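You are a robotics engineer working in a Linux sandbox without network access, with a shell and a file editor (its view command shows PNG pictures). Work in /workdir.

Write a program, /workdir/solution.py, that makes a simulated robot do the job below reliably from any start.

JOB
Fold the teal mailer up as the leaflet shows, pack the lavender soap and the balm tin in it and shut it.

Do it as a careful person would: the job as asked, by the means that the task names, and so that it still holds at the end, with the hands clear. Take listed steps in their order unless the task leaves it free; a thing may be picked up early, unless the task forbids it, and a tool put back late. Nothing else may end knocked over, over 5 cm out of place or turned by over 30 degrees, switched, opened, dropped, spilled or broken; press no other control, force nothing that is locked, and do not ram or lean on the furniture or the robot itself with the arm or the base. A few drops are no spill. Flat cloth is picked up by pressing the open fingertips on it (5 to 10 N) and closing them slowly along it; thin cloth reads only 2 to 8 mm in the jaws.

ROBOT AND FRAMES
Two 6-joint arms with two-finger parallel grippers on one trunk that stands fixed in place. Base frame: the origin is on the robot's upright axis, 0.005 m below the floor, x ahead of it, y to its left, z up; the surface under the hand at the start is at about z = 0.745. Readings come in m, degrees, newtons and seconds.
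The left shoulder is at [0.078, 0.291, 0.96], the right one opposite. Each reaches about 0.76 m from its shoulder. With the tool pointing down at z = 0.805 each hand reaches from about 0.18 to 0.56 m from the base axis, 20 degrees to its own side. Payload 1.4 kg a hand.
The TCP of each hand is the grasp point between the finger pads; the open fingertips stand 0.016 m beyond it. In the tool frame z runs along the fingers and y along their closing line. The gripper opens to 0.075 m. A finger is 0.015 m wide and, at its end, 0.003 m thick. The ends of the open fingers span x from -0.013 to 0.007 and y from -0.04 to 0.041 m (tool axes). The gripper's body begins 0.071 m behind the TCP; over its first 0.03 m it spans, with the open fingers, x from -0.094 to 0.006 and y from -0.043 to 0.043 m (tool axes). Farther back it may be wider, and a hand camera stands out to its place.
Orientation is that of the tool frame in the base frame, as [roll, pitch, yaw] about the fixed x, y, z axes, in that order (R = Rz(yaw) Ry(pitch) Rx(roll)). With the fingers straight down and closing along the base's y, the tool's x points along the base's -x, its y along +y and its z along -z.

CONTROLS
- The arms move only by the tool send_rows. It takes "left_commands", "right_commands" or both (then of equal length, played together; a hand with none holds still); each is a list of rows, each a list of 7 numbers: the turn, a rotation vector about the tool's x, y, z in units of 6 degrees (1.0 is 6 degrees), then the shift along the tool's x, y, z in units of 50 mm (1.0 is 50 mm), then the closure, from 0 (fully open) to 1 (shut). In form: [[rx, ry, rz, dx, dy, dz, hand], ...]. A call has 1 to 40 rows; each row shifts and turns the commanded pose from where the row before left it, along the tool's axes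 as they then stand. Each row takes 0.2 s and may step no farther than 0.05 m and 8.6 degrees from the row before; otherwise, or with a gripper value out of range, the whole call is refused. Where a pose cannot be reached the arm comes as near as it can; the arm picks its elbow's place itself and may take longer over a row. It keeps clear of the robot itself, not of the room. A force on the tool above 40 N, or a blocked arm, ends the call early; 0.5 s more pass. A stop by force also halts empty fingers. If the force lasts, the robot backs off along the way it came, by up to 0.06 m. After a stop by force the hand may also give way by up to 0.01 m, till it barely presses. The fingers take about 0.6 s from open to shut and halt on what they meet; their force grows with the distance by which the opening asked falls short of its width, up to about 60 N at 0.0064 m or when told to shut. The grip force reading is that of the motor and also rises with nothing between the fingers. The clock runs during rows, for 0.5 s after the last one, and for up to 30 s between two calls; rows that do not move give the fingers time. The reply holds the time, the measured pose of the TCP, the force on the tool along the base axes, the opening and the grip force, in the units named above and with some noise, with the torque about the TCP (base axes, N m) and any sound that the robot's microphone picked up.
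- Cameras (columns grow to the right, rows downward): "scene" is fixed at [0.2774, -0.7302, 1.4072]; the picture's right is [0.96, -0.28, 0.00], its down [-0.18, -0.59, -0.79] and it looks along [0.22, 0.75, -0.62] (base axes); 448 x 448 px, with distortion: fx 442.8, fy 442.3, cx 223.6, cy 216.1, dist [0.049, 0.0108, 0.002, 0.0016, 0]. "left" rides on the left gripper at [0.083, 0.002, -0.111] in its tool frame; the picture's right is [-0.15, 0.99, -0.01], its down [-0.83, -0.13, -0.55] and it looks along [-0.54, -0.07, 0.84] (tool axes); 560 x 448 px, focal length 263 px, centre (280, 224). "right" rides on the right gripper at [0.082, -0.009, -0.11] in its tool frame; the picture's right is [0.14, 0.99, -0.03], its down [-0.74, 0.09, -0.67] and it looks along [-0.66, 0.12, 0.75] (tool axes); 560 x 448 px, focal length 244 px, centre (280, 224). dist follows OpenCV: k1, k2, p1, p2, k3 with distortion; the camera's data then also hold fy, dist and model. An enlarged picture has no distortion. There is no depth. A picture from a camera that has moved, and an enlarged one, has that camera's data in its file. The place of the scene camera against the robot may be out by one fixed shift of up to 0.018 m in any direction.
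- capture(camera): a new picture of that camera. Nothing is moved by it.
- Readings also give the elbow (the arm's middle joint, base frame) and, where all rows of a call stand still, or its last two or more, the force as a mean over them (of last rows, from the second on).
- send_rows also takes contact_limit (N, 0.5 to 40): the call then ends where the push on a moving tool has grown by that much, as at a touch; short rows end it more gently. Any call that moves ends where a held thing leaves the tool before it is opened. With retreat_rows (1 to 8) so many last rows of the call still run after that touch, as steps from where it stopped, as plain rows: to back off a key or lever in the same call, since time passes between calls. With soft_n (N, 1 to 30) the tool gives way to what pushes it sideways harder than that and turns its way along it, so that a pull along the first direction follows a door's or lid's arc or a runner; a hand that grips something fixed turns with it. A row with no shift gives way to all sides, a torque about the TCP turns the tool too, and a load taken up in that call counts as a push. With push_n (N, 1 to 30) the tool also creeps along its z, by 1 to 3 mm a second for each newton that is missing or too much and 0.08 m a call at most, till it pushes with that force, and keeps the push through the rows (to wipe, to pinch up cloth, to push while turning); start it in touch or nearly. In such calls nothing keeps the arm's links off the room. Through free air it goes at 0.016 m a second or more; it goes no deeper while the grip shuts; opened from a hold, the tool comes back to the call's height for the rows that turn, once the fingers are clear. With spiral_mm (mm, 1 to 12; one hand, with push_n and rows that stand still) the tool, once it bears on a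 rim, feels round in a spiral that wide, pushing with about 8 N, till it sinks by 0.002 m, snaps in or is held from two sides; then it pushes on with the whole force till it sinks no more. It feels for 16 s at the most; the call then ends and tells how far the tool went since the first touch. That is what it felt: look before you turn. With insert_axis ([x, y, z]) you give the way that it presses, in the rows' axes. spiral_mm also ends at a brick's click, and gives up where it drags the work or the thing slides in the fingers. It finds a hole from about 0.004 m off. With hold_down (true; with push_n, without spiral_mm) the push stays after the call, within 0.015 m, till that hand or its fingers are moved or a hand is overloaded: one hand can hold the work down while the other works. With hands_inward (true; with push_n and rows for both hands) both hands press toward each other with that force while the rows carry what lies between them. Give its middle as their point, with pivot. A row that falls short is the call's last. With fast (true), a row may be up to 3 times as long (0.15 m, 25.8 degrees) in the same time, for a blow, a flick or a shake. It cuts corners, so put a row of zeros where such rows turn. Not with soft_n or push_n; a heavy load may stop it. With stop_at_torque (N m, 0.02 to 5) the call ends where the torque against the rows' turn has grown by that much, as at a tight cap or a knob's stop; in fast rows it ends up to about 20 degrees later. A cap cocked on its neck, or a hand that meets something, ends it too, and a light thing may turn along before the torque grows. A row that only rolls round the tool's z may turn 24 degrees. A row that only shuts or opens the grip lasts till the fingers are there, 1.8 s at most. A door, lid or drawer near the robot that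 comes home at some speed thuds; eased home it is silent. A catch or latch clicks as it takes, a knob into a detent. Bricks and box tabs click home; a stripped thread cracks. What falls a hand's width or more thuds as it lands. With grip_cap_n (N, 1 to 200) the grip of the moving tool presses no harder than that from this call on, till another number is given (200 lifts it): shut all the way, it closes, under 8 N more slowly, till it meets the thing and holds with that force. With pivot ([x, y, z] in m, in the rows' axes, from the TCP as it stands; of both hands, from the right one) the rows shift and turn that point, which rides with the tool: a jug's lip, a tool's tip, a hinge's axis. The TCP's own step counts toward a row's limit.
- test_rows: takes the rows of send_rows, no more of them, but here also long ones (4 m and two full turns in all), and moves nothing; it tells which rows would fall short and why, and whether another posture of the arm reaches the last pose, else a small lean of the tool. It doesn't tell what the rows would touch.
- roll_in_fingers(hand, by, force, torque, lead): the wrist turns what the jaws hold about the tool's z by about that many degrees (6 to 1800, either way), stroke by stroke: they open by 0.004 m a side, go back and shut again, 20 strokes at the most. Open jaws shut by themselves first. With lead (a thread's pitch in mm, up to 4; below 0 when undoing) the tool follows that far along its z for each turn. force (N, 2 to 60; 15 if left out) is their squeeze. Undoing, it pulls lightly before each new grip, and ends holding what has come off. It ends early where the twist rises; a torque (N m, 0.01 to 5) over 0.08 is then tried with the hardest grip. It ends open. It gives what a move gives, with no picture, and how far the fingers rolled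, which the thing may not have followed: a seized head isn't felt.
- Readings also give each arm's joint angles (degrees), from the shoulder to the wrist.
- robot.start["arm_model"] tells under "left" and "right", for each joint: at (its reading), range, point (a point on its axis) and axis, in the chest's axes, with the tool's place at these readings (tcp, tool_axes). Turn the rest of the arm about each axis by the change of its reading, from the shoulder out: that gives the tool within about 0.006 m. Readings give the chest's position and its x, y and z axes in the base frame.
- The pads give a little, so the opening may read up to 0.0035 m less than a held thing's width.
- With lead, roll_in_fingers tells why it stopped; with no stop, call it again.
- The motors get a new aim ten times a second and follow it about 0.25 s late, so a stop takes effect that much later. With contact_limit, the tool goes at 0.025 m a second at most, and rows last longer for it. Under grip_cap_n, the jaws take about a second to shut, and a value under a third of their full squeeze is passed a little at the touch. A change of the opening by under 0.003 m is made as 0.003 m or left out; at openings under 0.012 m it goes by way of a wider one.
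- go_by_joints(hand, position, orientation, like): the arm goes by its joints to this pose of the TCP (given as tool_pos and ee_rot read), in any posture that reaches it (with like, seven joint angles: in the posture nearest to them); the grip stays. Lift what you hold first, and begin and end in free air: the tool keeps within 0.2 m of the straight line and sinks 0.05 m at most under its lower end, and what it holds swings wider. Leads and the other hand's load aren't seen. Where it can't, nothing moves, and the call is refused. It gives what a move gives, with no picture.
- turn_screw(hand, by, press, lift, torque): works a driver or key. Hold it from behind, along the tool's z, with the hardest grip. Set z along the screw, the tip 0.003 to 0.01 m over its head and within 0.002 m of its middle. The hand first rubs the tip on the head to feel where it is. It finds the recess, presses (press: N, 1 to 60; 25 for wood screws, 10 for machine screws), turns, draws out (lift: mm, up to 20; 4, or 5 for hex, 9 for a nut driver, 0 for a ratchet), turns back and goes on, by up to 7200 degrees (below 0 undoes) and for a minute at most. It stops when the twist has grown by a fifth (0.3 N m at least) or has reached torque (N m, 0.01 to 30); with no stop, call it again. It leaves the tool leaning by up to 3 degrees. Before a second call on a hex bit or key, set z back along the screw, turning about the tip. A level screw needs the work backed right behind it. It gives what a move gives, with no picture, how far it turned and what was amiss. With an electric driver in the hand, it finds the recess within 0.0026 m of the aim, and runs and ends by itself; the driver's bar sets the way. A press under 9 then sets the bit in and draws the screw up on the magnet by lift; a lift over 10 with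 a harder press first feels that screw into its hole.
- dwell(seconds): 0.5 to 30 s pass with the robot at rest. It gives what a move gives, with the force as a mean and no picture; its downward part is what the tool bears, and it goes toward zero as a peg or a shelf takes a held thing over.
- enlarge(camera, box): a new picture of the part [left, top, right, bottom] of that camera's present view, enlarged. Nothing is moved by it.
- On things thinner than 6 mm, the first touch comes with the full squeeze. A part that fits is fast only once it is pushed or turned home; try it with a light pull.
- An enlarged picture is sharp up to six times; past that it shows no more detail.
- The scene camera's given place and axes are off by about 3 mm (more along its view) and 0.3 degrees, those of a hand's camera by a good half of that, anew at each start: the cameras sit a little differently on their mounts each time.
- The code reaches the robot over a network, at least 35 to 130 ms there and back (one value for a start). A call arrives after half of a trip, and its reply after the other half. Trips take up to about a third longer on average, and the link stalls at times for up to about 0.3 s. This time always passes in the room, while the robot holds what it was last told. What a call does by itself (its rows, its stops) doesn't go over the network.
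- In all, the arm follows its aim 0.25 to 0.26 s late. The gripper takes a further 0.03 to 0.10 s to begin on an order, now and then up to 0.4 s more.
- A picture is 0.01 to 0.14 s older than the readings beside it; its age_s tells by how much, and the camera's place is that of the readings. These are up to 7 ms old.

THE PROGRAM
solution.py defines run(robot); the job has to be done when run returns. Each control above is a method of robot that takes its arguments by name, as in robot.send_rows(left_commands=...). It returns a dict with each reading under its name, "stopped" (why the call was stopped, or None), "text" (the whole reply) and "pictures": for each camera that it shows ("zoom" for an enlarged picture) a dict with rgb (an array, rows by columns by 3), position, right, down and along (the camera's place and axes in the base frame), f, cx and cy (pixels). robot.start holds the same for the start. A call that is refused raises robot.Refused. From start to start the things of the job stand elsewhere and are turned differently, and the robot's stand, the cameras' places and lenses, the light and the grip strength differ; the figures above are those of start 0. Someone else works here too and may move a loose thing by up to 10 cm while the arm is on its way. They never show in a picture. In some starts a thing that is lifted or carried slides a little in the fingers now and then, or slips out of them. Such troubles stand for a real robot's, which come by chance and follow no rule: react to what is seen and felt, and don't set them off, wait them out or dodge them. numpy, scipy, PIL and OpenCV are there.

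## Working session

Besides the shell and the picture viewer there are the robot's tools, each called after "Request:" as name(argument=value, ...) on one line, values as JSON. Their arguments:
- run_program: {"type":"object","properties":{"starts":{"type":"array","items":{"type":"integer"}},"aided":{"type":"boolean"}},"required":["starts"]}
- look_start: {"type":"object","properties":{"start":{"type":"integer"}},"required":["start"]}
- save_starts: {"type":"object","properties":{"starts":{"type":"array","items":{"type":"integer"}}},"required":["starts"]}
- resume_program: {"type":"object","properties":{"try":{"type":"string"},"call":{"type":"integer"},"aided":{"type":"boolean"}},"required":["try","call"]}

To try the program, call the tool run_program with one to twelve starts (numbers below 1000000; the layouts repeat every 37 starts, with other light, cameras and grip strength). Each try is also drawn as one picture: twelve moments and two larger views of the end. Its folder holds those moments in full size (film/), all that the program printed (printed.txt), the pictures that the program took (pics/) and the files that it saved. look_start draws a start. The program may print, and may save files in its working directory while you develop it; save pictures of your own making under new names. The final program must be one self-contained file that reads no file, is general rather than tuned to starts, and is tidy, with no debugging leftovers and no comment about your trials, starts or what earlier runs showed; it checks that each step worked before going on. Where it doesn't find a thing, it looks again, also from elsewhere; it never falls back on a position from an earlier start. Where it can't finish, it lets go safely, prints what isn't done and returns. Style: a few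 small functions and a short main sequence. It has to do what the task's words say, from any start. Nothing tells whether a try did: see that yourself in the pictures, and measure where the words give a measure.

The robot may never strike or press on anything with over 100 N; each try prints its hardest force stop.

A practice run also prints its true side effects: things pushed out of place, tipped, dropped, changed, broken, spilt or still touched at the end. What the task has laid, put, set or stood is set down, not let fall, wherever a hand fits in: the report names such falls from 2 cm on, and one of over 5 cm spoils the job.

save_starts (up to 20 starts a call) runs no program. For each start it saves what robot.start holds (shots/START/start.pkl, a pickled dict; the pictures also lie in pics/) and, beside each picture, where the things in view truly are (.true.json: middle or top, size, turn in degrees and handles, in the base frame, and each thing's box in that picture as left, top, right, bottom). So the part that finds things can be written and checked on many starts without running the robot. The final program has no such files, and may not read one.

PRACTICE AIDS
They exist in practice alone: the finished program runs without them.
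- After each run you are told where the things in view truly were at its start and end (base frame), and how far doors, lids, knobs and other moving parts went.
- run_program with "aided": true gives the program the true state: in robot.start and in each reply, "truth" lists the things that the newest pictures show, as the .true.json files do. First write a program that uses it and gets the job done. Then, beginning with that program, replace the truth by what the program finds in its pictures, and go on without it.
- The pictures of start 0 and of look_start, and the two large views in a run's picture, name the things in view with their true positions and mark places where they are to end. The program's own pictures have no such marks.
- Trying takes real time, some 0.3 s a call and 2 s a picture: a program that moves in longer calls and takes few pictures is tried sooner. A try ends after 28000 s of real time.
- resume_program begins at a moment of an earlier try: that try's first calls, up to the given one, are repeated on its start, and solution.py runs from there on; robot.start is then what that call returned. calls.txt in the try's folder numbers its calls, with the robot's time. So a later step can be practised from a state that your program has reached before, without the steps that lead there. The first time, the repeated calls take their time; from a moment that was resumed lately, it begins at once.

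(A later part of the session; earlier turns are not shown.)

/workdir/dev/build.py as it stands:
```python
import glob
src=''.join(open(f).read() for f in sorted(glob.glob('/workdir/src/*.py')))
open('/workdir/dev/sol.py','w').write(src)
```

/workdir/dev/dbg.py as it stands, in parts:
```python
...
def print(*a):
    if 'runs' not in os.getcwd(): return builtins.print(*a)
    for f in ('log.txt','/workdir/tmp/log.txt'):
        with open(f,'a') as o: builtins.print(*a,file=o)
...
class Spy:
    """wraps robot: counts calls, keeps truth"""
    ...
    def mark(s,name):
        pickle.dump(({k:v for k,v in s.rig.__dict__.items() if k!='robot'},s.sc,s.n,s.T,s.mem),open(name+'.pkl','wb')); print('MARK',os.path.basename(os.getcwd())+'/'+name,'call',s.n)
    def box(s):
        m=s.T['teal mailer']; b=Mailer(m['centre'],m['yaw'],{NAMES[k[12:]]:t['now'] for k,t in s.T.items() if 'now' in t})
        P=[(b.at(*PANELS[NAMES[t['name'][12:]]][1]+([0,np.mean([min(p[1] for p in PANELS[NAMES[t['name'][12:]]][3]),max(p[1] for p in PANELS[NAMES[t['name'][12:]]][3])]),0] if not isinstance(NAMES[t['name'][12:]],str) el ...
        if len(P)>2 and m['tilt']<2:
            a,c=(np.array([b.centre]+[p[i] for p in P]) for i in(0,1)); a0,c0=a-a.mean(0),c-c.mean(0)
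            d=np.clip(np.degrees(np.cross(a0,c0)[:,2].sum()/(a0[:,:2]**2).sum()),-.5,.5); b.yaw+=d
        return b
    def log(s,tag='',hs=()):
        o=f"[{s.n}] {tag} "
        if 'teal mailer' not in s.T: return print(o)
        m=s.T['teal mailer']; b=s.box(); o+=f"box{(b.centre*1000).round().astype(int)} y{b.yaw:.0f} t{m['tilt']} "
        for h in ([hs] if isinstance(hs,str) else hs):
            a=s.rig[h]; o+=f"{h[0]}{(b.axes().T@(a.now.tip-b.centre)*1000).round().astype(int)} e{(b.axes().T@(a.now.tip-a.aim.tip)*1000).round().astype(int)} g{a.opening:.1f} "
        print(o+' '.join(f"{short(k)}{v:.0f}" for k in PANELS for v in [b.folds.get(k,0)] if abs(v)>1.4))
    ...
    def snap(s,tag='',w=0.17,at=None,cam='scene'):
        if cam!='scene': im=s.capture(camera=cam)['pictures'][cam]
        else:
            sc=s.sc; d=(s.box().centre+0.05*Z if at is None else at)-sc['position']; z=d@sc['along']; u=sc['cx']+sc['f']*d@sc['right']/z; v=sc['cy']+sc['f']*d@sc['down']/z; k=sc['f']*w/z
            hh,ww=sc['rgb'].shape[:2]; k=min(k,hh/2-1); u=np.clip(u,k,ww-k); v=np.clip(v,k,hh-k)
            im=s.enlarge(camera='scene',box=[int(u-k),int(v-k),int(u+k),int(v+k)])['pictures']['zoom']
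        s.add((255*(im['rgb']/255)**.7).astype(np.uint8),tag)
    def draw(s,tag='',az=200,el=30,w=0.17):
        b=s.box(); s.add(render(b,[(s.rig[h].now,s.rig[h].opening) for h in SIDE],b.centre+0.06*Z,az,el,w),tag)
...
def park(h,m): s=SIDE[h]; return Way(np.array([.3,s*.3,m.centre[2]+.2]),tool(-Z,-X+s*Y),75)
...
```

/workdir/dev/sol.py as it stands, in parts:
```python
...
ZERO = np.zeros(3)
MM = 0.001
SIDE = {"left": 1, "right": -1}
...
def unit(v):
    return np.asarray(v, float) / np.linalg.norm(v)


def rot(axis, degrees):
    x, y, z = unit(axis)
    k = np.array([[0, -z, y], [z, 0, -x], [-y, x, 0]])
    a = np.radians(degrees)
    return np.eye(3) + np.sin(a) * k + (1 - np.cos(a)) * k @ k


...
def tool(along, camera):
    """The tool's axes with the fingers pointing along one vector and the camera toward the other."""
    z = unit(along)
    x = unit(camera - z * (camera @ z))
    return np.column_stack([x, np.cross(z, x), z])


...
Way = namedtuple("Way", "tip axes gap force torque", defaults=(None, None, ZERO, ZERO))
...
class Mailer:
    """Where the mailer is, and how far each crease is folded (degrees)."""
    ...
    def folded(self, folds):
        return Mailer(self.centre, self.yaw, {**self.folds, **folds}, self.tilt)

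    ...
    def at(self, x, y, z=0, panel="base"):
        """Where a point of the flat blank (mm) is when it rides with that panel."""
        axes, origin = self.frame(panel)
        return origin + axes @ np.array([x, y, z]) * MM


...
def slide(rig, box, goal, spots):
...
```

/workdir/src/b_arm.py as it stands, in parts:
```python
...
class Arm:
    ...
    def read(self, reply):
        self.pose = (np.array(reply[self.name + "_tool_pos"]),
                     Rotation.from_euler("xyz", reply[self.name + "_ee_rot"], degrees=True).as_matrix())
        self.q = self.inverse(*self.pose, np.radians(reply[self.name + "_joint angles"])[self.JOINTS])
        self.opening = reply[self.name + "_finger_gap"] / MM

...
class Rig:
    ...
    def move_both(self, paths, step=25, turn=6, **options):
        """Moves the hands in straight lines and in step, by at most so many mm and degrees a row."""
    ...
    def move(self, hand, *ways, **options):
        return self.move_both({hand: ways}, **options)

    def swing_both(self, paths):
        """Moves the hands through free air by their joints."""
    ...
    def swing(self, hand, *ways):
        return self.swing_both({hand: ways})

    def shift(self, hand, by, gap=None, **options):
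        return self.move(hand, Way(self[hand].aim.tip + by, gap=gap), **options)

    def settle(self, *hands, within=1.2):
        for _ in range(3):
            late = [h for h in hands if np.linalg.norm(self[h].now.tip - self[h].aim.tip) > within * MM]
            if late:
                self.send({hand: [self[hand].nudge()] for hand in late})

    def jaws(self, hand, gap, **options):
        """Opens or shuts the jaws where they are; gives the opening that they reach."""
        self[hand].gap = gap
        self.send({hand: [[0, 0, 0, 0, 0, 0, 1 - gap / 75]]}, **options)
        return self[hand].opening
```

Request:
run_program(starts=[0], aided=true)

```text
start 0: the program ran to its end; ended at 96 s after 54 calls; force stops 0; side effects: none; picture: runs/019_start0/film.png
truly, at the start (base frame, m): teal mailer middle [0.424, 0.087, 0.747], turned 111.0 degrees; lavender soap middle [0.304, -0.266, 0.756], turned 176.0 degrees; teal mailer inside top [0.421, 0.086, 0.748], turned 111.0 degrees; balm tin middle [0.436, 0.391, 0.754], turned -72.0 degrees; teal mailer right back ear middle [0.304, 0.159, 0.747], turned to 0.0 degrees (shut 90.0, open 0.0); teal mailer right lid wing middle [0.224, 0.119, 0.747], turned to 0.0 degrees (shut 90.0, open 0.0); teal mailer right outer wall middle [0.382, 0.201, 0.747], turned to -0.0 degrees (shut 90.0, open 0.0); teal mailer right wall top middle [0.369, 0.234, 0.747], turned to 0.0 degrees (shut 90.0, open 0.0); teal mailer back wall middle [0.341, 0.056, 0.747], turned to -0.0 degrees (shut 90.0, open 0.0); teal mailer left lid wing middle [0.295, -0.07, 0.747], turned to 0.0 degrees (shut 90.0, open 0.0); teal mailer right inner wall middle [0.357, 0.267, 0.747], turned to 0.0 degrees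 (shut 90.0, open 0.0); teal mailer lid middle [0.259, 0.025, 0.747], turned to -0.0 degrees (shut 90.0, open 0.0); teal mailer tuck flap middle [0.181, -0.005, 0.747], turned to -0.0 degrees (shut 90.0, open 0.0); teal mailer left back ear middle [0.381, -0.047, 0.747], turned to 0.0 degrees (shut 90.0, open 0.0); teal mailer right front ear middle [0.468, 0.221, 0.747], turned to -0.0 degrees (shut 90.0, open 0.0); teal mailer front wall middle [0.507, 0.119, 0.747], turned to 0.0 degrees (shut 90.0, open 0.0)
truly, at the end (base frame, m): teal mailer middle [0.38, -0.07, 0.747], turned 86.0 degrees; lavender soap middle [0.283, -0.297, 0.756], turned 143.0 degrees; teal mailer inside top [0.376, -0.069, 0.748], turned 86.0 degrees; balm tin middle [0.436, 0.391, 0.754], turned -72.0 degrees; teal mailer left inner wall middle [0.367, -0.261, 0.747], turned to 0.1 degrees (shut 90.0, open 0.0); teal mailer left wall top middle [0.369, -0.226, 0.747], turned to 0.1 degrees (shut 90.0, open 0.0); teal mailer left back ear middle [0.285, -0.173, 0.747], turned to 0.0 degrees (shut 90.0, open 0.0); teal mailer left outer wall middle [0.372, -0.19, 0.747], turned to 0.0 degrees (shut 90.0, open 0.0); teal mailer left lid wing middle [0.197, -0.158, 0.747], turned to 0.0 degrees (shut 90.0, open 0.0); teal mailer right inner wall middle [0.394, 0.122, 0.747], turned to 0.0 degrees (shut 90.0, open 0.0); teal mailer left front ear middle [0.46, -0.186, 0.747], turned to 0.0 degrees (shut 90.0, open 0.0); teal mailer right wall top middle [0.391, 0.087, 0.747], turned to 0.0 degrees (shut 90.0, open 0.0); teal mailer back wall middle [0.291, -0.064, 0.747], turned to 0.0 degrees (shut 90.0, open 0.0); teal mailer right back ear middle [0.3, 0.046, 0.747], turned to 0.0 degrees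 (shut 90.0, open 0.0); teal mailer lid middle [0.204, -0.057, 0.747], turned to -0.1 degrees (shut 90.0, open 0.0); teal mailer right outer wall middle [0.389, 0.051, 0.747], turned to 0.0 degrees (shut 90.0, open 0.0)
truly, parts that move: teal mailer right back ear turns from 90 (shut) to 0 (open) degrees: 0 at the start, 0 to 0 on the way, 0 at the end; teal mailer right lid wing turns from 90 (shut) to 0 (open) degrees: 0 at the start, 0 to 0 on the way, 0 at the end; teal mailer right outer wall turns from 90 (shut) to 0 (open) degrees: -0 at the start, -0 to -0 on the way, 0 at the end; teal mailer right wall top turns from 90 (shut) to 0 (open) degrees: 0 at the start, 0 to 0 on the way, 0 at the end; teal mailer back wall turns from 90 (shut) to 0 (open) degrees: -0 at the start, -0 to -0 on the way, 0 at the end; teal mailer left lid wing turns from 90 (shut) to 0 (open) degrees: 0 at the start, 0 to 0 on the way, 0 at the end; teal mailer right inner wall turns from 90 (shut) to 0 (open) degrees: 0 at the start, 0 to 0 on the way, 0 at the end; teal mailer lid turns from 90 (shut) to 0 (open) degrees: -0 at the start, -0.1 to -0 on the way, -0.1 at the end
```

```bash
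cd /workdir && cat tmp/log.txt
```

```text
[0] start box[424  87 747] y111 t0 
[6] dragged box[385   6 747] y92 t0 l[-76  18 118] e[-1  0 -2] g75.1 
[12] dragged box[381 -63 747] y86 t0 r[ -6   6 118] e[ 1 -4 -2] g75.1 
[18] dragged box[380 -70 747] y86 t0 r[  2   6 118] e[ 3 -4 -2] g75.1 
left [-0.62, -0.85, 0.12, -0.92, -1.96, -1.4, -0.07, 0.06, 0.06, 0.47, 0.12, 0.18, 0.03, 0.75, -0.11, 0.03, -0.04, 2.11, 2.34, -2.44]
right [-1.49, -0.07, -0.33, 1.29, -1.69, 4.21, -0.05, 0.06, 0.05, 0.64, 0.06, 0.14, -0.18, 0.84, 0.02, 0.1, 0.08, 0.51, -1.7, 0.56]
box [-0.3  0.1 -0.1 -0.6] res [2.6 3.  2.3 2.3 4.4 3.5 4.1 1.7 3.9 4.  3.4 3.9 4.6 2.7 4.3 2.3]
[53] cal box[380 -70 747] y86 t0 
MARK 019_start0/a call 54
```

View /workdir/tmp/sheet0.png

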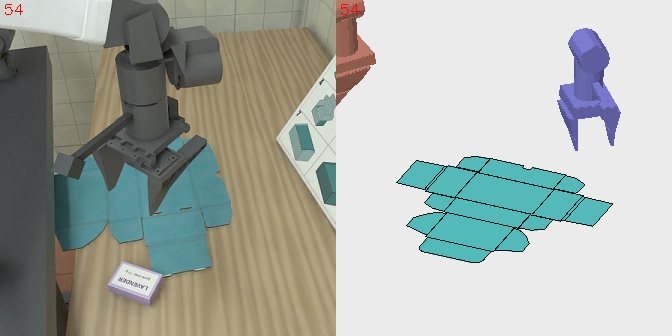

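```bash
cd /workdir && python3 - <<'E'
import cv2,glob,numpy as np
ims=[cv2.imread(f'shots/{s}/pics/000_scene.png') for s in range(20)]
ims=[(255*(cv2.resize(i,(300,300))/255)**.6).astype(np.uint8) for i in ims]
cv2.imwrite('tmp/a.png',np.vstack([np.hstack(ims[i:i+5]) for i in range(0,20,5)]))
E
sed -n 1,8p runs/019_start0/calls.txt | cut -c1-200
```

```text
1 2.3 s send_rows
2 5.0 s send_rows
3 6.4 s send_rows
4 8.0 s send_rows
5 13.9 s send_rows
6 15.7 s send_rows
7 19.1 s send_rows
8 22.2 s send_rows
```

View /workdir/tmp/a.png

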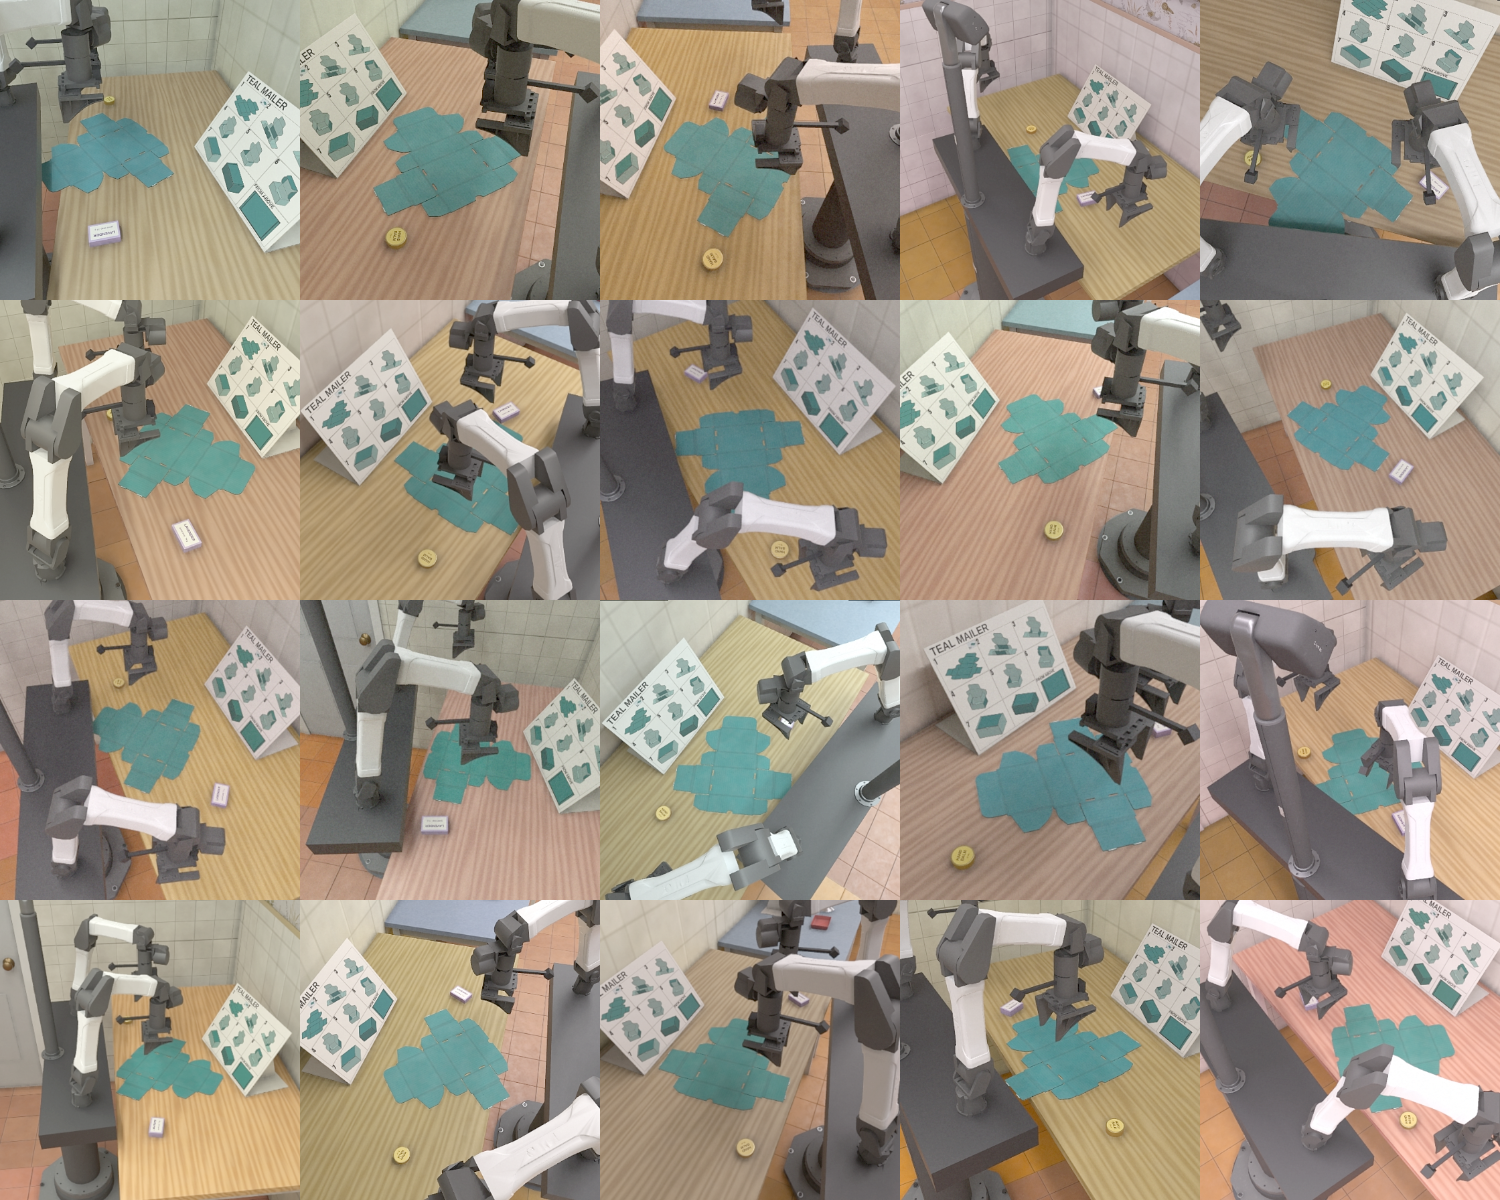

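```bash
cd /workdir
cat > solution.py <<'E'
import sys; sys.path.insert(0,'/workdir/dev')
from dbg import *
def run(robot):
    d=Spy(robot,'019_start0/a'); rig=d.rig; m=d.box(); d.log('start')
    p=np.array(d.T['lavender soap']['centre']); R=tool(-Z,rot(Z,d.T['lavender soap']['yaw'])@X); h='right'; p[2]=m.centre[2]+.004
    rig.swing(h,Way(p+.08*Z,R,75)); rig.move(h,Way(p),step=10); print(rig.jaws(h,0,grip_cap_n=15)); q=np.array([.47,-.42,p[2]+.001])
    rig.move(h,Way(p+.05*Z),Way(q+.05*Z),Way(q)); rig.jaws(h,75); rig.shift(h,.12*Z); rig.swing(h,park(h,m))
    goal=Mailer((.37,.07,m.centre[2]),165)
    for g in (Mailer((.39,-.07,m.centre[2]),140),goal,goal):
        h=slide(rig,d.box(),g,[(0,0),(80,0),(-80,0),(0,70),(0,-70)]); d.log('dragged',h); rig.swing(h,park(h,m))
        b=d.box()
        if np.linalg.norm(b.centre-goal.centre)<.01 and abs(b.yaw-goal.yaw)<3: break
    d.snap('',.35); d.mark('a')
E
```

```text
(no output)
```

Request:
resume_program(try="019_start0", call=54, aided=true)

```text
start 0: the program ran to its end; ended at 155 s after 26 calls; force stops 1, the hardest at 40 N; side effects: none; picture: runs/020_start0/film.png
truly, at the start (base frame, m): teal mailer middle [0.424, 0.087, 0.747], turned 111.0 degrees; lavender soap middle [0.304, -0.266, 0.756], turned 176.0 degrees; teal mailer inside top [0.421, 0.086, 0.748], turned 111.0 degrees; balm tin middle [0.436, 0.391, 0.754], turned -72.0 degrees; teal mailer right back ear middle [0.304, 0.159, 0.747], turned to 0.0 degrees (shut 90.0, open 0.0); teal mailer right lid wing middle [0.224, 0.119, 0.747], turned to 0.0 degrees (shut 90.0, open 0.0); teal mailer right outer wall middle [0.382, 0.201, 0.747], turned to -0.0 degrees (shut 90.0, open 0.0); teal mailer right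 wall top middle [0.369, 0.234, 0.747], turned to 0.0 degrees (shut 90.0, open 0.0); teal mailer back wall middle [0.341, 0.056, 0.747], turned to -0.0 degrees (shut 90.0, open 0.0); teal mailer left lid wing middle [0.295, -0.07, 0.747], turned to 0.0 degrees (shut 90.0, open 0.0); teal mailer right inner wall middle [0.357, 0.267, 0.747], turned to 0.0 degrees (shut 90.0, open 0.0); teal mailer lid middle [0.259, 0.025, 0.747], turned to -0.0 degrees (shut 90.0, open 0.0); teal mailer tuck flap middle [0.181, -0.005, 0.747], turned to -0.0 degrees (shut 90.0, open 0.0); teal mailer left back ear middle [0.381, -0.047, 0.747], turned to 0.0 degrees (shut 90.0, open 0.0); teal mailer right front ear middle [0.468, 0.221, 0.747], turned to -0.0 degrees (shut 90.0, open 0.0); teal mailer front wall middle [0.507, 0.119, 0.747], turned to 0.0 degrees (shut 90.0, open 0.0)
truly, at the end (base frame, m): teal mailer middle [0.385, 0.026, 0.747], turned 104.0 degrees; lavender soap middle [0.475, -0.416, 0.756], turned 143.0 degrees; teal mailer inside top [0.381, 0.025, 0.748], turned 104.0 degrees; balm tin middle [0.436, 0.391, 0.754], turned -72.0 degrees; teal mailer right inner wall middle [0.337, 0.213, 0.747], turned to 0.0 degrees (shut 90.0, open 0.0); teal mailer right wall top middle [0.346, 0.178, 0.747], turned to 0.0 degrees (shut 90.0, open 0.0); teal mailer right outer wall middle [0.355, 0.144, 0.747], turned to 0.0 degrees (shut 90.0, open 0.0); teal mailer left inner wall middle [0.432, -0.16, 0.747], turned to 0.1 degrees (shut 90.0, open 0.0); teal mailer right back ear middle [0.272, 0.111, 0.747], turned to 0.0 degrees (shut 90.0, open 0.0); teal mailer left lid wing middle [0.239, -0.115, 0.747], turned to 0.1 degrees (shut 90.0, open 0.0); teal mailer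 left back ear middle [0.327, -0.102, 0.747], turned to 0.0 degrees (shut 90.0, open 0.0); teal mailer right front ear middle [0.442, 0.155, 0.747], turned to 0.0 degrees (shut 90.0, open 0.0); teal mailer left wall top middle [0.424, -0.125, 0.747], turned to 0.1 degrees (shut 90.0, open 0.0); teal mailer left outer wall middle [0.415, -0.091, 0.747], turned to 0.0 degrees (shut 90.0, open 0.0); teal mailer right lid wing middle [0.188, 0.08, 0.747], turned to 0.0 degrees (shut 90.0, open 0.0); teal mailer lid middle [0.214, -0.017, 0.747], turned to -0.0 degrees (shut 90.0, open 0.0)
truly, parts that move: teal mailer right back ear turns from 90 (shut) to 0 (open) degrees: 0 at the start, 0 to 0 on the way, 0 at the end; teal mailer right lid wing turns from 90 (shut) to 0 (open) degrees: 0 at the start, 0 to 0 on the way, 0 at the end; teal mailer right outer wall turns from 90 (shut) to 0 (open) degrees: -0 at the start, -0 to -0 on the way, 0 at the end; teal mailer right wall top turns from 90 (shut) to 0 (open) degrees: 0 at the start, 0 to 0 on the way, 0 at the end; teal mailer back wall turns from 90 (shut) to 0 (open) degrees: -0 at the start, -0 to 0.1 on the way, 0 at the end; teal mailer left lid wing turns from 90 (shut) to 0 (open) degrees: 0 at the start, 0 to 0.1 on the way, 0.1 at the end; teal mailer right inner wall turns from 90 (shut) to 0 (open) degrees: 0 at the start, 0 to 0 on the way, 0 at the end; teal mailer lid turns from 90 (shut) to 0 (open) degrees: -0 at the start, -0.1 to -0 on the way, -0 at the end
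```

```bash
cd /workdir && cat tmp/log.txt
```

```text
[54] start box[380 -70 747] y86 t0 
49.3
[66] dragged box[387 -61 747] y87 t0 r[ -6  -8 120] e[ 3 -5  0] g75.1 
   # 70 {'stopped': 'stopped in row 4 (right hand): the force on the tool passed its limit at 40 N (the readings are from after the stop); the commanded pose is now the measured one'}
[72] dragged box[378  -6 747] y96 t0 r[ 87  -7 124] e[11 -7  4] g75.1 
[78] dragged box[385  26 747] y104 t0 l[ 48  -2 114] e[ 2 -6 -6] g75.1 
MARK 020_start0/a call 80
```

```bash
cd /workdir
cat > src/e_ops.py <<'E'


# ---------------------------------------------------------------- steps

def wrap(degrees):
    return (degrees + 180) % 360 - 180


def reaching(arm, tip, gap=None, force=ZERO):
    """A waypoint with the fingers down, leaning out from the shoulder as far as the reach asks."""
    out = (tip - arm.points[0]) * [1, 1, 0]
    lean = np.clip((np.linalg.norm(out) - 0.34) / 0.3, 0, 0.65)
    return Way(tip, tool(lean * unit(out) - np.sqrt(1 - lean ** 2) * Z, -out), gap, force)


def slide(rig, box, goal):
    """Drags the flat blank under a fingertip of each hand."""
    turn = wrap(goal.yaw - box.yaw)
    paths = {hand: [reaching(rig[hand], box.centre + t * (goal.centre - box.centre) + rot(Z, (t - 0.5) * turn) @ Y * s * 0.1,
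                             0, -6 * Z) for t in np.linspace(0, 1, 9)] for hand, s in SIDE.items()}

    def above(index, height):
        return {hand: [ways[index]._replace(tip=ways[index].tip + height * MM * Z, force=ZERO)] for hand, ways in paths.items()}

    rig.swing_both(above(0, 90))
    rig.move_both(above(0, 12))
    rig.move_both(above(0, 0), step=5)
    rig.move_both(paths, step=12)
    rig.move_both(above(-1, 0))
    rig.move_both(above(-1, 90))
E
python3 dev/build.py
cat > solution.py <<'E'
import sys; sys.path.insert(0,'/workdir/dev')
from dbg import *
def run(robot):
    d=Spy(robot,'020_start0/a'); rig=d.rig; m=d.box(); d.log('start')
    goal=Mailer((.37,.07,m.centre[2]),165)
    for g in (goal,goal):
        slide(rig,d.box(),g); d.log('dragged',SIDE)
        b=d.box()
        if np.linalg.norm(b.centre-goal.centre)<.01 and abs(b.yaw-goal.yaw)<3: break
    d.snap('',.35); rig.swing_both({h:[park(h,m)] for h in SIDE}); d.mark('a')
E
```

```text
(no output)
```

Request:
resume_program(try="020_start0", call=80, aided=true)

```text
start 0: the program ran to its end; ended at 179 s after 14 calls; force stops 1, the hardest at 40 N; side effects: none; picture: runs/021_start0/film.png
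truly, at the start (base frame, m): teal mailer middle [0.424, 0.087, 0.747], turned 111.0 degrees; lavender soap middle [0.304, -0.266, 0.756], turned 176.0 degrees; teal mailer inside top [0.421, 0.086, 0.748], turned 111.0 degrees; balm tin middle [0.436, 0.391, 0.754], turned -72.0 degrees; teal mailer right back ear middle [0.304, 0.159, 0.747], turned to 0.0 degrees (shut 90.0, open 0.0); teal mailer right lid wing middle [0.224, 0.119, 0.747], turned to 0.0 degrees (shut 90.0, open 0.0); teal mailer right outer wall middle [0.382, 0.201, 0.747], turned to -0.0 degrees (shut 90.0, open 0.0); teal mailer right wall top middle [0.369, 0.234, 0.747], turned to 0.0 degrees (shut 90.0, open 0.0); teal mailer back wall middle [0.341, 0.056, 0.747], turned to -0.0 degrees (shut 90.0, open 0.0); teal mailer left lid wing middle [0.295, -0.07, 0.747], turned to 0.0 degrees (shut 90.0, open 0.0); teal mailer right inner wall middle [0.357, 0.267, 0.747], turned to 0.0 degrees (shut 90.0, open 0.0); teal mailer lid middle [0.259, 0.025, 0.747], turned to -0.0 degrees (shut 90.0, open 0.0); teal mailer tuck flap middle [0.181, -0.005, 0.747], turned to -0.0 degrees (shut 90.0, open 0.0); teal mailer left back ear middle [0.381, -0.047, 0.747], turned to 0.0 degrees (shut 90.0, open 0.0); teal mailer right front ear middle [0.468, 0.221, 0.747], turned to -0.0 degrees (shut 90.0, open 0.0); teal mailer front wall middle [0.507, 0.119, 0.747], turned to 0.0 degrees (shut 90.0, open 0.0)
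truly, at the end (base frame, m): teal mailer middle [0.391, 0.08, 0.747], turned 148.0 degrees; lavender soap middle [0.475, -0.416, 0.756], turned 143.0 degrees; teal mailer inside top [0.389, 0.077, 0.748], turned 148.0 degrees; balm tin middle [0.436, 0.391, 0.754], turned -72.0 degrees; teal mailer right front ear middle [0.345, 0.213, 0.747], turned to 0.0 degrees (shut 90.0, open 0.0); teal mailer right inner wall middle [0.229, 0.183, 0.747], turned to 0.0 degrees (shut 90.0, open 0.0); teal mailer right wall top middle [0.258, 0.164, 0.747], turned to 0.1 degrees (shut 90.0, open 0.0); teal mailer right outer wall middle [0.289, 0.145, 0.747], turned to 0.0 degrees (shut 90.0, open 0.0); teal mailer tuck flap middle [0.251, -0.14, 0.747], turned to -0.5 degrees (shut 90.0, open 0.0); teal mailer left lid wing middle [0.381, -0.123, 0.747], turned to 0.1 degrees (shut 90.0, open 0.0); teal mailer front wall middle [0.438, 0.155, 0.747], turned to 0.0 degrees (shut 90.0, open 0.0); teal mailer lid middle [0.296, -0.069, 0.747], turned to 0.2 degrees (shut 90.0, open 0.0); teal mailer right back ear middle [0.251, 0.065, 0.747], turned to 0.1 degrees (shut 90.0, open 0.0); teal mailer left back ear middle [0.437, -0.053, 0.747], turned to 0.1 degrees (shut 90.0, open 0.0); teal mailer right lid wing middle [0.211, -0.015, 0.747], turned to 0.0 degrees (shut 90.0, open 0.0); teal mailer back wall middle [0.343, 0.005, 0.747], turned to -0.0 degrees (shut 90.0, open 0.0)
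truly, parts that move: teal mailer right back ear turns from 90 (shut) to 0 (open) degrees: 0 at the start, 0 to 0.1 on the way, 0.1 at the end; teal mailer right lid wing turns from 90 (shut) to 0 (open) degrees: 0 at the start, 0 to 0 on the way, 0 at the end; teal mailer right outer wall turns from 90 (shut) to 0 (open) degrees: -0 at the start, -0 to -0 on the way, 0 at the end; teal mailer right wall top turns from 90 (shut) to 0 (open) degrees: 0 at the start, 0 to 0.1 on the way, 0.1 at the end; teal mailer back wall turns from 90 (shut) to 0 (open) degrees: -0 at the start, -0 to 0.1 on the way, -0 at the end; teal mailer left lid wing turns from 90 (shut) to 0 (open) degrees: 0 at the start, 0 to 0.1 on the way, 0.1 at the end; teal mailer right inner wall turns from 90 (shut) to 0 (open) degrees: 0 at the start, 0 to 0 on the way, 0 at the end; teal mailer lid turns from 90 (shut) to 0 (open) degrees: -0 at the start, -0.1 to 0.2 on the way, 0.2 at the end
```

```bash
cd /workdir && cat tmp/log.txt; cat runs/016_start1/log.txt | cut -c1-200; ls runs/016_start1
```

```text
[80] start box[385  26 747] y104 t0 
[86] dragged box[396  86 747] y143 t0 l[102 -17  89] e[-1 -7 -1] g0.0 r[-77  63  89] e[ 4 -5 -1] g0.0 
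[92] dragged box[391  80 747] y148 t0 l[ 79 -62  88] e[-2 -9 -2] g0.0 r[-56  89  88] e[ 0 -3 -2] g0.0 
MARK 021_start0/a call 94
[32] under box[0.449, -0.006, 0.748] y-135 t0 l[ -27.4 -143.4   -1.6] F[ 3.  -9.5 12.4] F=14
[33] to 45 box[0.453, -0.008, 0.749] y-137 t1 l[ -31.7 -110.6   31.4] F[-1.  -2.8 -2.7] B=1 F=33
[35] to 45 box[0.453, -0.008, 0.749] y-137 t1 l[ -30.6 -110.2   30.4] F[-2.8 -4.9 -1.1] B=1 F=34
[36] back box[0.453, -0.008, 0.748] y-137 t0 l[ -16.7 -125.4    5.7] F[1.3 0.4 1.3] F=15
[37] to 70 box[0.466, -0.015, 0.75] y-144 t2 l[ -18.8 -106.9   39.9] F[-1.2 -5.7 -0.2] B=2 F=41
[39] to 70 box[0.465, -0.017, 0.75] y-143 t2 l[-19.4 -98.3  46.9] F[-3.6 -1.1 -0.5] B=2 F=50
[40] back box[0.463, -0.018, 0.748] y-141 t0 l[  -3.2 -136.6   11.9] F[0.6 0.3 1.7] F=22
[41] to 90 box[0.463, -0.018, 0.748] y-141 t0 l[-24.4 -57.4  65.6] F[-0.1 -1.3  0.7] F=22
[43] to 90 box[0.463, -0.018, 0.748] y-141 t0 l[-18.8 -80.   51.4] F[-0.3  2.3 -0.7] F=22
[44] back box[0.463, -0.018, 0.748] y-141 t0 l[ -10.3 -134.6   19.8] F[ 0.5 -0.2  0.5] F=22
[45] to 120 box[0.463, -0.018, 0.748] y-141 t0 l[-21.5 -43.7  48.3] F[ 0.6 -2.8  0.7] F=22
[47] to 120 box[0.463, -0.018, 0.748] y-141 t0 l[-20.2 -56.8  43.1] F[-0.6  1.4 -1.5] F=22
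[48] back box[0.463, -0.018, 0.748] y-141 t0 l[ -13.3 -121.1   34.4] F[ 0.4  1.5 -0.7] F=22
[49] dwell box[0.463, -0.018, 0.748] y-141 t0 F=22
[50] to 120.1 box[0.463, -0.018, 0.748] y-141 t0 l[-21.5 -44.   48.2] F[ 0.1 -1.2 -0.6] F=22
[52] to 120.1 box[0.463, -0.018, 0.748] y-141 t0 l[-19.4 -55.4  44.1] F[-0.7  0.9 -0.5] F=22
[54] back box[0.463, -0.018, 0.748] y-141 t0 l[ -13.4 -121.9   34.3] F[-0.2  1.5 -1. ] F=22
[55] to 150 box[0.463, -0.018, 0.748] y-141 t0 l[-22.7 -34.8  21.6] F[ 0.7 -1.3  0.8] F=22
[57] to 150 box[0.463, -0.018, 0.748] y-141 t0 l[-23.7 -37.9  24.2] F[-1.   3.  -0.7] F=22
[58] back box[0.463, -0.018, 0.748] y-141 t0 l[-16.4 -91.1  46.7] F[-0.4  1.6 -0.3] F=22
[59] to 170 box[0.463, -0.018, 0.748] y-141 t0 l[-22.3 -36.9   1.5] F[ 0.5 -1.8  0.8] F=22
[61] to 170 box[0.463, -0.018, 0.748] y-141 t0 l[-24.  -33.2   5.9] F[-0.7  0.3 -0.3] F=22
[62] back box[0.463, -0.018, 0.748] y-141 t0 l[-17.7 -73.1  49.2] F[-0.8  1.8 -0.6] F=22
[65] dwell box[0.463, -0.018, 0.748] y-141 t0 F=22
[66] dwell box[0.463, -0.018, 0.748] y-141 t0 F=22
MARK b call 66 /workdir/runs/016_start1
b.pkl
calls.txt
film
film.png
log.txt
pics
printed.txt
sheet0.png
solution.py
```

```bash
cd /workdir && cat runs/013_start1/solution.py; cat runs/013_start1/log.txt | cut -c1-180 | tail -12; cat runs/012_start1/solution.py; cat runs/012_start1/log.txt | cut -c1-180 | tail
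```

```text
import sys; sys.path.insert(0,'/workdir/dev')
from lib import *
def run(robot):
    b=Bot(robot)
    for h,(t,m) in pickle.load(open('/workdir/tmp/cal1.pkl','rb')).items(): b.A[h].theta=t
    c,B=b.box(); P=lambda x,y,z: c+B@np.array([x,y,z])/1000
    RR=B@rot(Y,50)@frame(-Z,-Y)
    b.go(right=(P(30,40,120),RR,1)); b.go(right=(P(30,40,10),RR,1),step=0.012); b.go(right=(P(30,40,0),RR,1,-20*Z),step=0.003)
    for lean,f,g in ((5,6,1),(10,6,0),(5,8,1)):
        c,B=b.box()
        RL=B@rot(X,lean)@frame(-Z,-X); o=RL[:,1]*(0.0375 if g==0 else -0.003)*np.sign(RL[2,1])
        Q=lambda y,z,f=0,n=0:(P(-40,y,z)+o,RL,g,B@[0,f,-n])
        b.go(left=Q(-126,100)); b.go(left=Q(-126,12),step=0.012)
        b.go(left=Q(-126,-1.5),step=0.002); b.log('down',['left'])
        b.go(left=[Q(-124,-1.5,1,.5),Q(-122,-1.5,3,.5),Q(-120,-1.5,f,1)],step=0.001); b.log('in',['left'])
        def arc(a,f):
            t=np.radians(a); return Q(-56.5-64*np.cos(t),64*np.sin(t),f*np.cos(t)+1.5*np.sin(t),f*np.sin(t)-1.5*np.cos(t))
        b.go(left=[arc(a,f) for a in (4,10,18,26,34,42)]); b.log('up',['left'])
        b.snap('scene','',P(0,-60,30),0.15); b.snap('left')
        b.go(left=[arc(42,0),Q(-140,50)]); b.log('off',['left'])
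        if b.ang()['F']>6: break
    for i in range(3): b.r=robot.dwell(seconds=3); b.n+=1; b.log('dwell',[])
    b.mark('b')
[14] down box[0.442, -0.004, 0.748] y-132 t0 l[-36.3 -91.8   4.1] F[-1.1 -0.2  3.1] 
[15] in box[0.442, -0.004, 0.748] y-132 t0 l[-37.8 -83.7   5. ] F[-0.7 -7.   3. ] 
[16] up box[0.444, -0.004, 0.75] y-133 t2 l[-36.7 -78.8  31.7] F[-0.9 -5.6 -1.4] B=2 F=22
[19] off box[0.444, -0.004, 0.748] y-133 t0 l[ -32.6 -107.9   54.8] F[ 0.2  0.8 -0.4] F=6
[22] down box[0.444, -0.004, 0.748] y-133 t0 l[ -38.8 -132.6   -2.6] F[ 1.3 -0.   3. ] F=6
[23] in box[0.446, -0.005, 0.748] y-134 t0 l[ -39.  -123.1   -0.9] F[-0.3 -8.3  1.9] F=5
[24] up box[0.449, -0.007, 0.749] y-135 t1 l[ -40.8 -112.5   31.8] F[-1.6 -5.3 -1.6] F=34
[27] off box[0.449, -0.007, 0.748] y-135 t0 l[ -34.8 -152.    49.6] F[ 0.1  1.1 -0.5] F=14
[28] dwell box[0.449, -0.007, 0.748] y-135 t0 F=14
[29] dwell box[0.449, -0.007, 0.748] y-135 t0 F=14
[30] dwell box[0.449, -0.007, 0.748] y-135 t0 F=14
MARK b call 30 /workdir/runs/013_start1
import sys; sys.path.insert(0,'/workdir/dev')
from lib import *
def run(robot):
    b=Bot(robot)
    for h,(t,m) in pickle.load(open('/workdir/tmp/cal1.pkl','rb')).items(): b.A[h].theta=t
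    c,B=b.box(); P=lambda x,y,z: c+B@np.array([x,y,z])/1000
    RR=B@rot(Y,45)@frame(-Z,-Y)
    b.go(right=(P(20,40,120),RR,1)); b.go(right=(P(20,40,10),RR,1),step=0.012); b.go(right=(P(20,40,0),RR,1,-18*Z),step=0.003)
    for lean in (10,20,35):
        c,B=b.box()
        RL=B@rot(X,lean)@frame(-Z,-X); o=RL[:,1]*0.0375; o*=np.sign(o[2])
        Q=lambda y,z,f=0,n=0:(P(-40,y,z)+o,RL,0,B@[0,f,-n])
        b.go(left=Q(-126,100)); b.go(left=Q(-126,12),step=0.012)
        b.go(left=Q(-126,-1.5),step=0.002); b.log('down',['left'])
        for y,f in ((-124,1),(-122,2),(-121,3),(-120,4),(-120,5)):
            b.go(left=Q(y,-1.5,f,0.5),step=0.001); b.log(f'y{y}',['left'])
        b.snap('left')
        for a in (1,2,4,6,10,20,30):
            r=63; t=np.radians(a)
            b.go(left=Q(-56.5-r*np.cos(t),r*np.sin(t)-1.5,4 if a<15 else 2),step=0.002); b.log(f'a{a}',['left'])
        b.snap('scene','',P(0,-60,30),0.15); b.snap('left')
        if b.ang()['F']>10: break
    b.mark('b')
[46] y-120 box[0.441, -0.003, 0.748] y-132 t0 l[-39.  -90.4  20.9] F[ 0.6 -7.4  6.8] 
[47] y-120 box[0.441, -0.003, 0.748] y-132 t0 l[-39.4 -90.1  21.2] F[ 0.1 -7.3  5.2] 
[49] a1 box[0.442, -0.003, 0.748] y-132 t0 l[-39.2 -90.3  22.4] F[-0.2 -5.4  1.8] 
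[50] a2 box[0.442, -0.003, 0.748] y-132 t0 l[-39.2 -90.3  22.5] F[ 0.6 -5.6  1.7] 
[51] a4 box[0.442, -0.003, 0.748] y-132 t0 l[-39.3 -90.2  22.7] F[ 0.3 -5.1 -0.1] 
[52] a6 box[0.442, -0.003, 0.748] y-132 t0 l[-39.4 -90.3  23.5] F[-0.2 -3.8 -2. ] 
[53] a10 box[0.442, -0.003, 0.748] y-132 t0 l[-41.1 -71.2  44.7] F[-0.3  0.4 -0.7] F=1
[54] a20 box[0.442, -0.003, 0.748] y-132 t0 l[-41.3 -70.8  54.9] F[ 0.7  0.7 -1.4] F=1
[55] a30 box[0.442, -0.003, 0.748] y-132 t0 l[-39.8 -67.1  62.6] F[-0.3  0.2 -2.2] F=1
MARK b call 57 /workdir/runs/012_start1
```

```bash
cd /workdir && python3 - <<'E'
s=open('src/e_ops.py').read()
s=s[:s.index('def slide')]+'''def slide(rig, box, goal):
    """Drags the flat blank under a fingertip of each hand."""
    turn, paths = wrap(goal.yaw - box.yaw), {}
    for hand, s in SIDE.items():
        tips = np.array([box.centre + t * (goal.centre - box.centre) + rot(Z, (t - 0.5) * turn) @ Y * s * 0.1
                         for t in np.linspace(0, 1, 9)])
        paths[hand] = [reaching(rig[hand], tip, 0, 2 * unit(ahead + 1e-6) - 4 * Z)
                       for tip, ahead in zip(tips, np.gradient(tips, axis=0))]

    def above(index, height):
        return {hand: [ways[index]._replace(tip=ways[index].tip + height * MM * Z, force=ZERO)] for hand, ways in paths.items()}

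    rig.swing_both(above(0, 90))
    rig.move_both(above(0, 12))
    rig.move_both(above(0, 0), step=5)
    rig.move_both(paths, step=12)
    rig.move_both(above(-1, 0))
    rig.move_both(above(-1, 90))


def back_off(way, distance):
    """The waypoint drawn back along its fingers (mm)."""
    return Way(way.tip - way.axes[:, 2] * distance * MM, way.axes, way.gap)


def raised(way, height):
    return Way(way.tip + height * MM * Z, way.axes, way.gap)


def press_base(rig, box, hand, x):
    way = Way(box.at(x, -40, 0), box.axes() @ rot(X, -35) @ tool(-Z, -SIDE[hand] * X), 0, -20 * Z)
    rig.swing(hand, back_off(way, 100))
    rig.move(hand, raised(way, 10))
    rig.move(hand, raised(way, 0), way, step=4)


def pry_front(rig, box, hand, x, push=8):
    """Presses a finger against the front wall's edge and sweeps it up off the table."""
    axes = box.axes() @ rot(X, 6) @ tool(-Z, SIDE[hand] * X)

    def edge(angle, push, lift):
        wall = box.folded({"front": angle})
        return Way(wall.at(x, -120.5, 0, "front") - box.axes() @ Y * 3 * MM, axes, 0, wall.axes("front") @ [0, push, lift])

    beside = Way(box.at(x, -130, -1.5), axes, 0)
    rig.swing(hand, raised(beside, 80))
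    rig.move(hand, raised(beside, 12), step=12)
    rig.settle(hand)
    rig.move(hand, beside, step=2)
    rig.move(hand, *[Way(box.at(x, y, -1.5), force=box.axes() @ [0, f, -down])
                     for y, f, down in ((-127, 1, 0.5), (-125, 3, 0.5), (-123, push, 1))], step=1)
    rig.move(hand, *[edge(a, push, 1.5 + a / 30) for a in (4, 10, 18, 26, 34, 42)])
    rig.move(hand, edge(42, 0, 0), Way(box.at(x, -150, 55)))


def front_grip(box, hand, x, angle, gap=0, reach=35, off=0):
    wall, s = box.folded({"front": angle}), SIDE[hand]
    return Way(wall.at(x, -56.5 - reach, off, "front"), wall.axes("front") @ rot(Z, s * 20) @ tool(Y, s * X), gap)


def take_front(rig, box, hand, x):
    """Slips a finger under the raised front wall and grips it."""
    grip = front_grip(box, hand, x, 30, 30, off=8)

    def lower_tip(y, z):
        return Way(box.at(x + SIDE[hand] * 8, y + 7.5, z + 13), grip.axes, 30)

    rig.move(hand, lower_tip(-150, 50), lower_tip(-135, 6))
    rig.settle(hand)
    rig.move(hand, lower_tip(-128, 2), lower_tip(-108, 2), lower_tip(-100, 16), grip, step=6)
    return rig.jaws(hand, 0, grip_cap_n=40)
'''
open('src/e_ops.py','w').write(s)
E
python3 dev/build.py
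cat > solution.py <<'E'
import sys; sys.path.insert(0,'/workdir/dev')
from dbg import *
def run(robot):
    d=Spy(robot,'021_start0/a'); rig=d.rig; m=d.box(); d.log('start')
    goal=Mailer((.37,.07,m.centre[2]),165)
    slide(rig,d.box(),goal); d.log('dragged',SIDE); m=d.box(); h='left'; o='right'; x=-28
    rig.swing(h,park(h,m))
    press_base(rig,m,o,x); d.log('held',o)
    for i in range(3):
        pry_front(rig,d.box(),h,x); d.log('pried',SIDE)
        if d.box().folds['front']>8: break
    d.snap(); m=d.box()
    print(take_front(rig,m,h,x)); d.log('taken',SIDE); d.snap(); d.draw()
    rig.move(o,raised(rig[o].aim,0),back_off(rig[o].aim,100)); rig.swing(o,park(o,m)); d.mem['m']=m; d.mark('a')
    G=lambda a:front_grip(m,h,x,a)
    rig.move(h,*[G(a) for a in range(30,91,10)]); d.log('90',h); d.dwell(seconds=20); rig.move(h,*[G(a) for a in range(80,44,-5)]); rig.jaws(h,40); d.log('free',h); rig.jaws(h,0)
    rig.move(h,*[G(a) for a in range(50,151,10)]); d.log('150',h); d.snap()
    for A in (70,60,50,40):
        rig.move(h,*[G(a) for a in range(150 if A==70 else A,A-1,-10)]); d.log(str(A),h)
    d.snap('',.3); print({k[12:]:t['centre'] for k,t in d.T.items() if k[12:] in('tuck flap','lid','back wall')})
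    rig.move(h,*[G(a) for a in (50,60,70,75)]); rig.jaws(h,40); d.log('free',h)
E
```

```text
(no output)
```

Request:
resume_program(try="021_start0", call=94, aided=true)

```text
start 0: the program ran to its end; ended at 295 s after 61 calls; force stops 0; side effects: none; picture: runs/022_start0/film.png
truly, at the start (base frame, m): teal mailer middle [0.424, 0.087, 0.747], turned 111.0 degrees; lavender soap middle [0.304, -0.266, 0.756], turned 176.0 degrees; teal mailer inside top [0.421, 0.086, 0.748], turned 111.0 degrees; balm tin middle [0.436, 0.391, 0.754], turned -72.0 degrees; teal mailer right back ear middle [0.304, 0.159, 0.747], turned to 0.0 degrees (shut 90.0, open 0.0); teal mailer right lid wing middle [0.224, 0.119, 0.747], turned to 0.0 degrees (shut 90.0, open 0.0); teal mailer right outer wall middle [0.382, 0.201, 0.747], turned to -0.0 degrees (shut 90.0, open 0.0); teal mailer right wall top middle [0.369, 0.234, 0.747], turned to 0.0 degrees (shut 90.0, open 0.0); teal mailer back wall middle [0.341, 0.056, 0.747], turned to -0.0 degrees (shut 90.0, open 0.0); teal mailer left lid wing middle [0.295, -0.07, 0.747], turned to 0.0 degrees (shut 90.0, open 0.0); teal mailer right inner wall middle [0.357, 0.267, 0.747], turned to 0.0 degrees (shut 90.0, open 0.0); teal mailer lid middle [0.259, 0.025, 0.747], turned to -0.0 degrees (shut 90.0, open 0.0); teal mailer tuck flap middle [0.181, -0.005, 0.747], turned to -0.0 degrees (shut 90.0, open 0.0); teal mailer left back ear middle [0.381, -0.047, 0.747], turned to 0.0 degrees (shut 90.0, open 0.0); teal mailer right front ear middle [0.468, 0.221, 0.747], turned to -0.0 degrees (shut 90.0, open 0.0); teal mailer front wall middle [0.507, 0.119, 0.747], turned to 0.0 degrees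 (shut 90.0, open 0.0)
truly, at the end (base frame, m): teal mailer middle [0.394, 0.067, 0.747], turned 152.0 degrees; lavender soap middle [0.475, -0.416, 0.756], turned 143.0 degrees; teal mailer inside top [0.392, 0.064, 0.748], turned 152.0 degrees; balm tin middle [0.436, 0.391, 0.754], turned -72.0 degrees; teal mailer front wall middle [0.425, 0.126, 0.778], turned to 73.4 degrees (shut 90.0, open 0.0); teal mailer left front ear middle [0.522, 0.075, 0.777], turned to -1.2 degrees (shut 90.0, open 0.0); teal mailer right front ear middle [0.327, 0.177, 0.777], turned to -1.2 degrees (shut 90.0, open 0.0); teal mailer left outer wall middle [0.501, 0.011, 0.747], turned to 0.6 degrees (shut 90.0, open 0.0); teal mailer right outer wall middle [0.287, 0.123, 0.747], turned to 0.6 degrees (shut 90.0, open 0.0); teal mailer back wall middle [0.353, -0.012, 0.747], turned to -0.0 degrees (shut 90.0, open 0.0); teal mailer left wall top middle [0.533, -0.005, 0.748], turned to 0.1 degrees (shut 90.0, open 0.0); teal mailer right wall top middle [0.255, 0.14, 0.748], turned to 0.1 degrees (shut 90.0, open 0.0); teal mailer left back ear middle [0.451, -0.061, 0.747], turned to 0.5 degrees (shut 90.0, open 0.0); teal mailer left inner wall middle [0.564, -0.021, 0.748], turned to 0.1 degrees (shut 90.0, open 0.0); teal mailer right back ear middle [0.256, 0.041, 0.747], turned to 0.1 degrees (shut 90.0, open 0.0); teal mailer right inner wall middle [0.224, 0.156, 0.748], turned to 0.0 degrees (shut 90.0, open 0.0)
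truly, parts that move: teal mailer right back ear turns from 90 (shut) to 0 (open) degrees: 0 at the start, 0 to 0.1 on the way, 0.1 at the end; teal mailer right lid wing turns from 90 (shut) to 0 (open) degrees: 0 at the start, 0 to 0 on the way, 0 at the end; teal mailer right outer wall turns from 90 (shut) to 0 (open) degrees: -0 at the start, -0 to 0.6 on the way, 0.6 at the end; teal mailer right wall top turns from 90 (shut) to 0 (open) degrees: 0 at the start, 0 to 0.1 on the way, 0.1 at the end; teal mailer back wall turns from 90 (shut) to 0 (open) degrees: -0 at the start, -0.2 to 6.1 on the way, -0 at the end; teal mailer left lid wing turns from 90 (shut) to 0 (open) degrees: 0 at the start, 0 to 0.2 on the way, 0.2 at the end; teal mailer right inner wall turns from 90 (shut) to 0 (open) degrees: 0 at the start, 0 to 0 on the way, 0 at the end; teal mailer lid turns from 90 (shut) to 0 (open) degrees: -0 at the start, -0 to 0.2 on the way, 0.2 at the end
```

```bash
cd /workdir && cat tmp/log.txt
```

```text
[94] start box[391  80 747] y148 t0 
[100] dragged box[386  75 747] y152 t0 l[ 69 -78  89] e[-2 -9 -1] g0.0 r[-45  87  89] e[ 2 -5 -1] g0.0 
[104] held box[386  75 747] y152 t0 r[-25 -39   1] e[3 1 1] g0.0 
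[113] pried box[386  74 747] y153 t0 l[ -28 -157   52] e[ 0 -6 -3] g0.0 r[-24 -39   0] e[3 2 0] g0.0 
[122] pried box[386  74 747] y153 t0 l[ -30 -156   51] e[-2 -6 -4] g0.0 r[-24 -39   0] e[3 2 0] g0.0 F3
[131] pried box[385  74 747] y153 t0 l[ -28 -156   46] e[ 1 -5 -9] g0.0 r[-25 -39   0] e[3 2 0] g0.0 F8
2.9
[138] taken box[385  74 747] y153 t0 l[-26 -90  17] e[ 2 -7 -7] g2.9 r[-26 -39   0] e[3 2 0] g0.0 F28
MARK 022_start0/a call 141
[142] 90 box[387  63 747] y151 t0 l[-23 -59  40] e[-4  7  5] g2.6 F86
[145] free box[394  70 747] y153 t0 l[-17 -83  20] e[ 2 -2 -4] g39.7 F44
[147] 150 box[400  65 753] y151 t6 l[-18 -26  26] e[-8  2 14] g2.9 F142 B6 fe+-7 fe--7
[149] 70 box[403  79 747] y154 t0 l[-17 -66  32] e[ -2 -11  -1] g2.3 F71
[150] 60 box[403  78 747] y154 t0 l[-18 -72  29] e[ -2 -10  -1] g2.3 F61
[151] 50 box[404  76 747] y154 t0 l[-17 -78  26] e[ -3 -10  -1] g2.3 F51
[152] 40 box[403  76 747] y154 t0 l[-17 -82  21] e[-2 -9 -1] g2.3 F41
{'back wall': [0.363, -0.005, 0.747], 'lid': [0.315, -0.09, 0.747], 'tuck flap': [0.266, -0.156, 0.747]}
[155] free box[394  67 747] y152 t0 l[-15 -72  30] e[ 2 -4 -4] g40.3 F73
```

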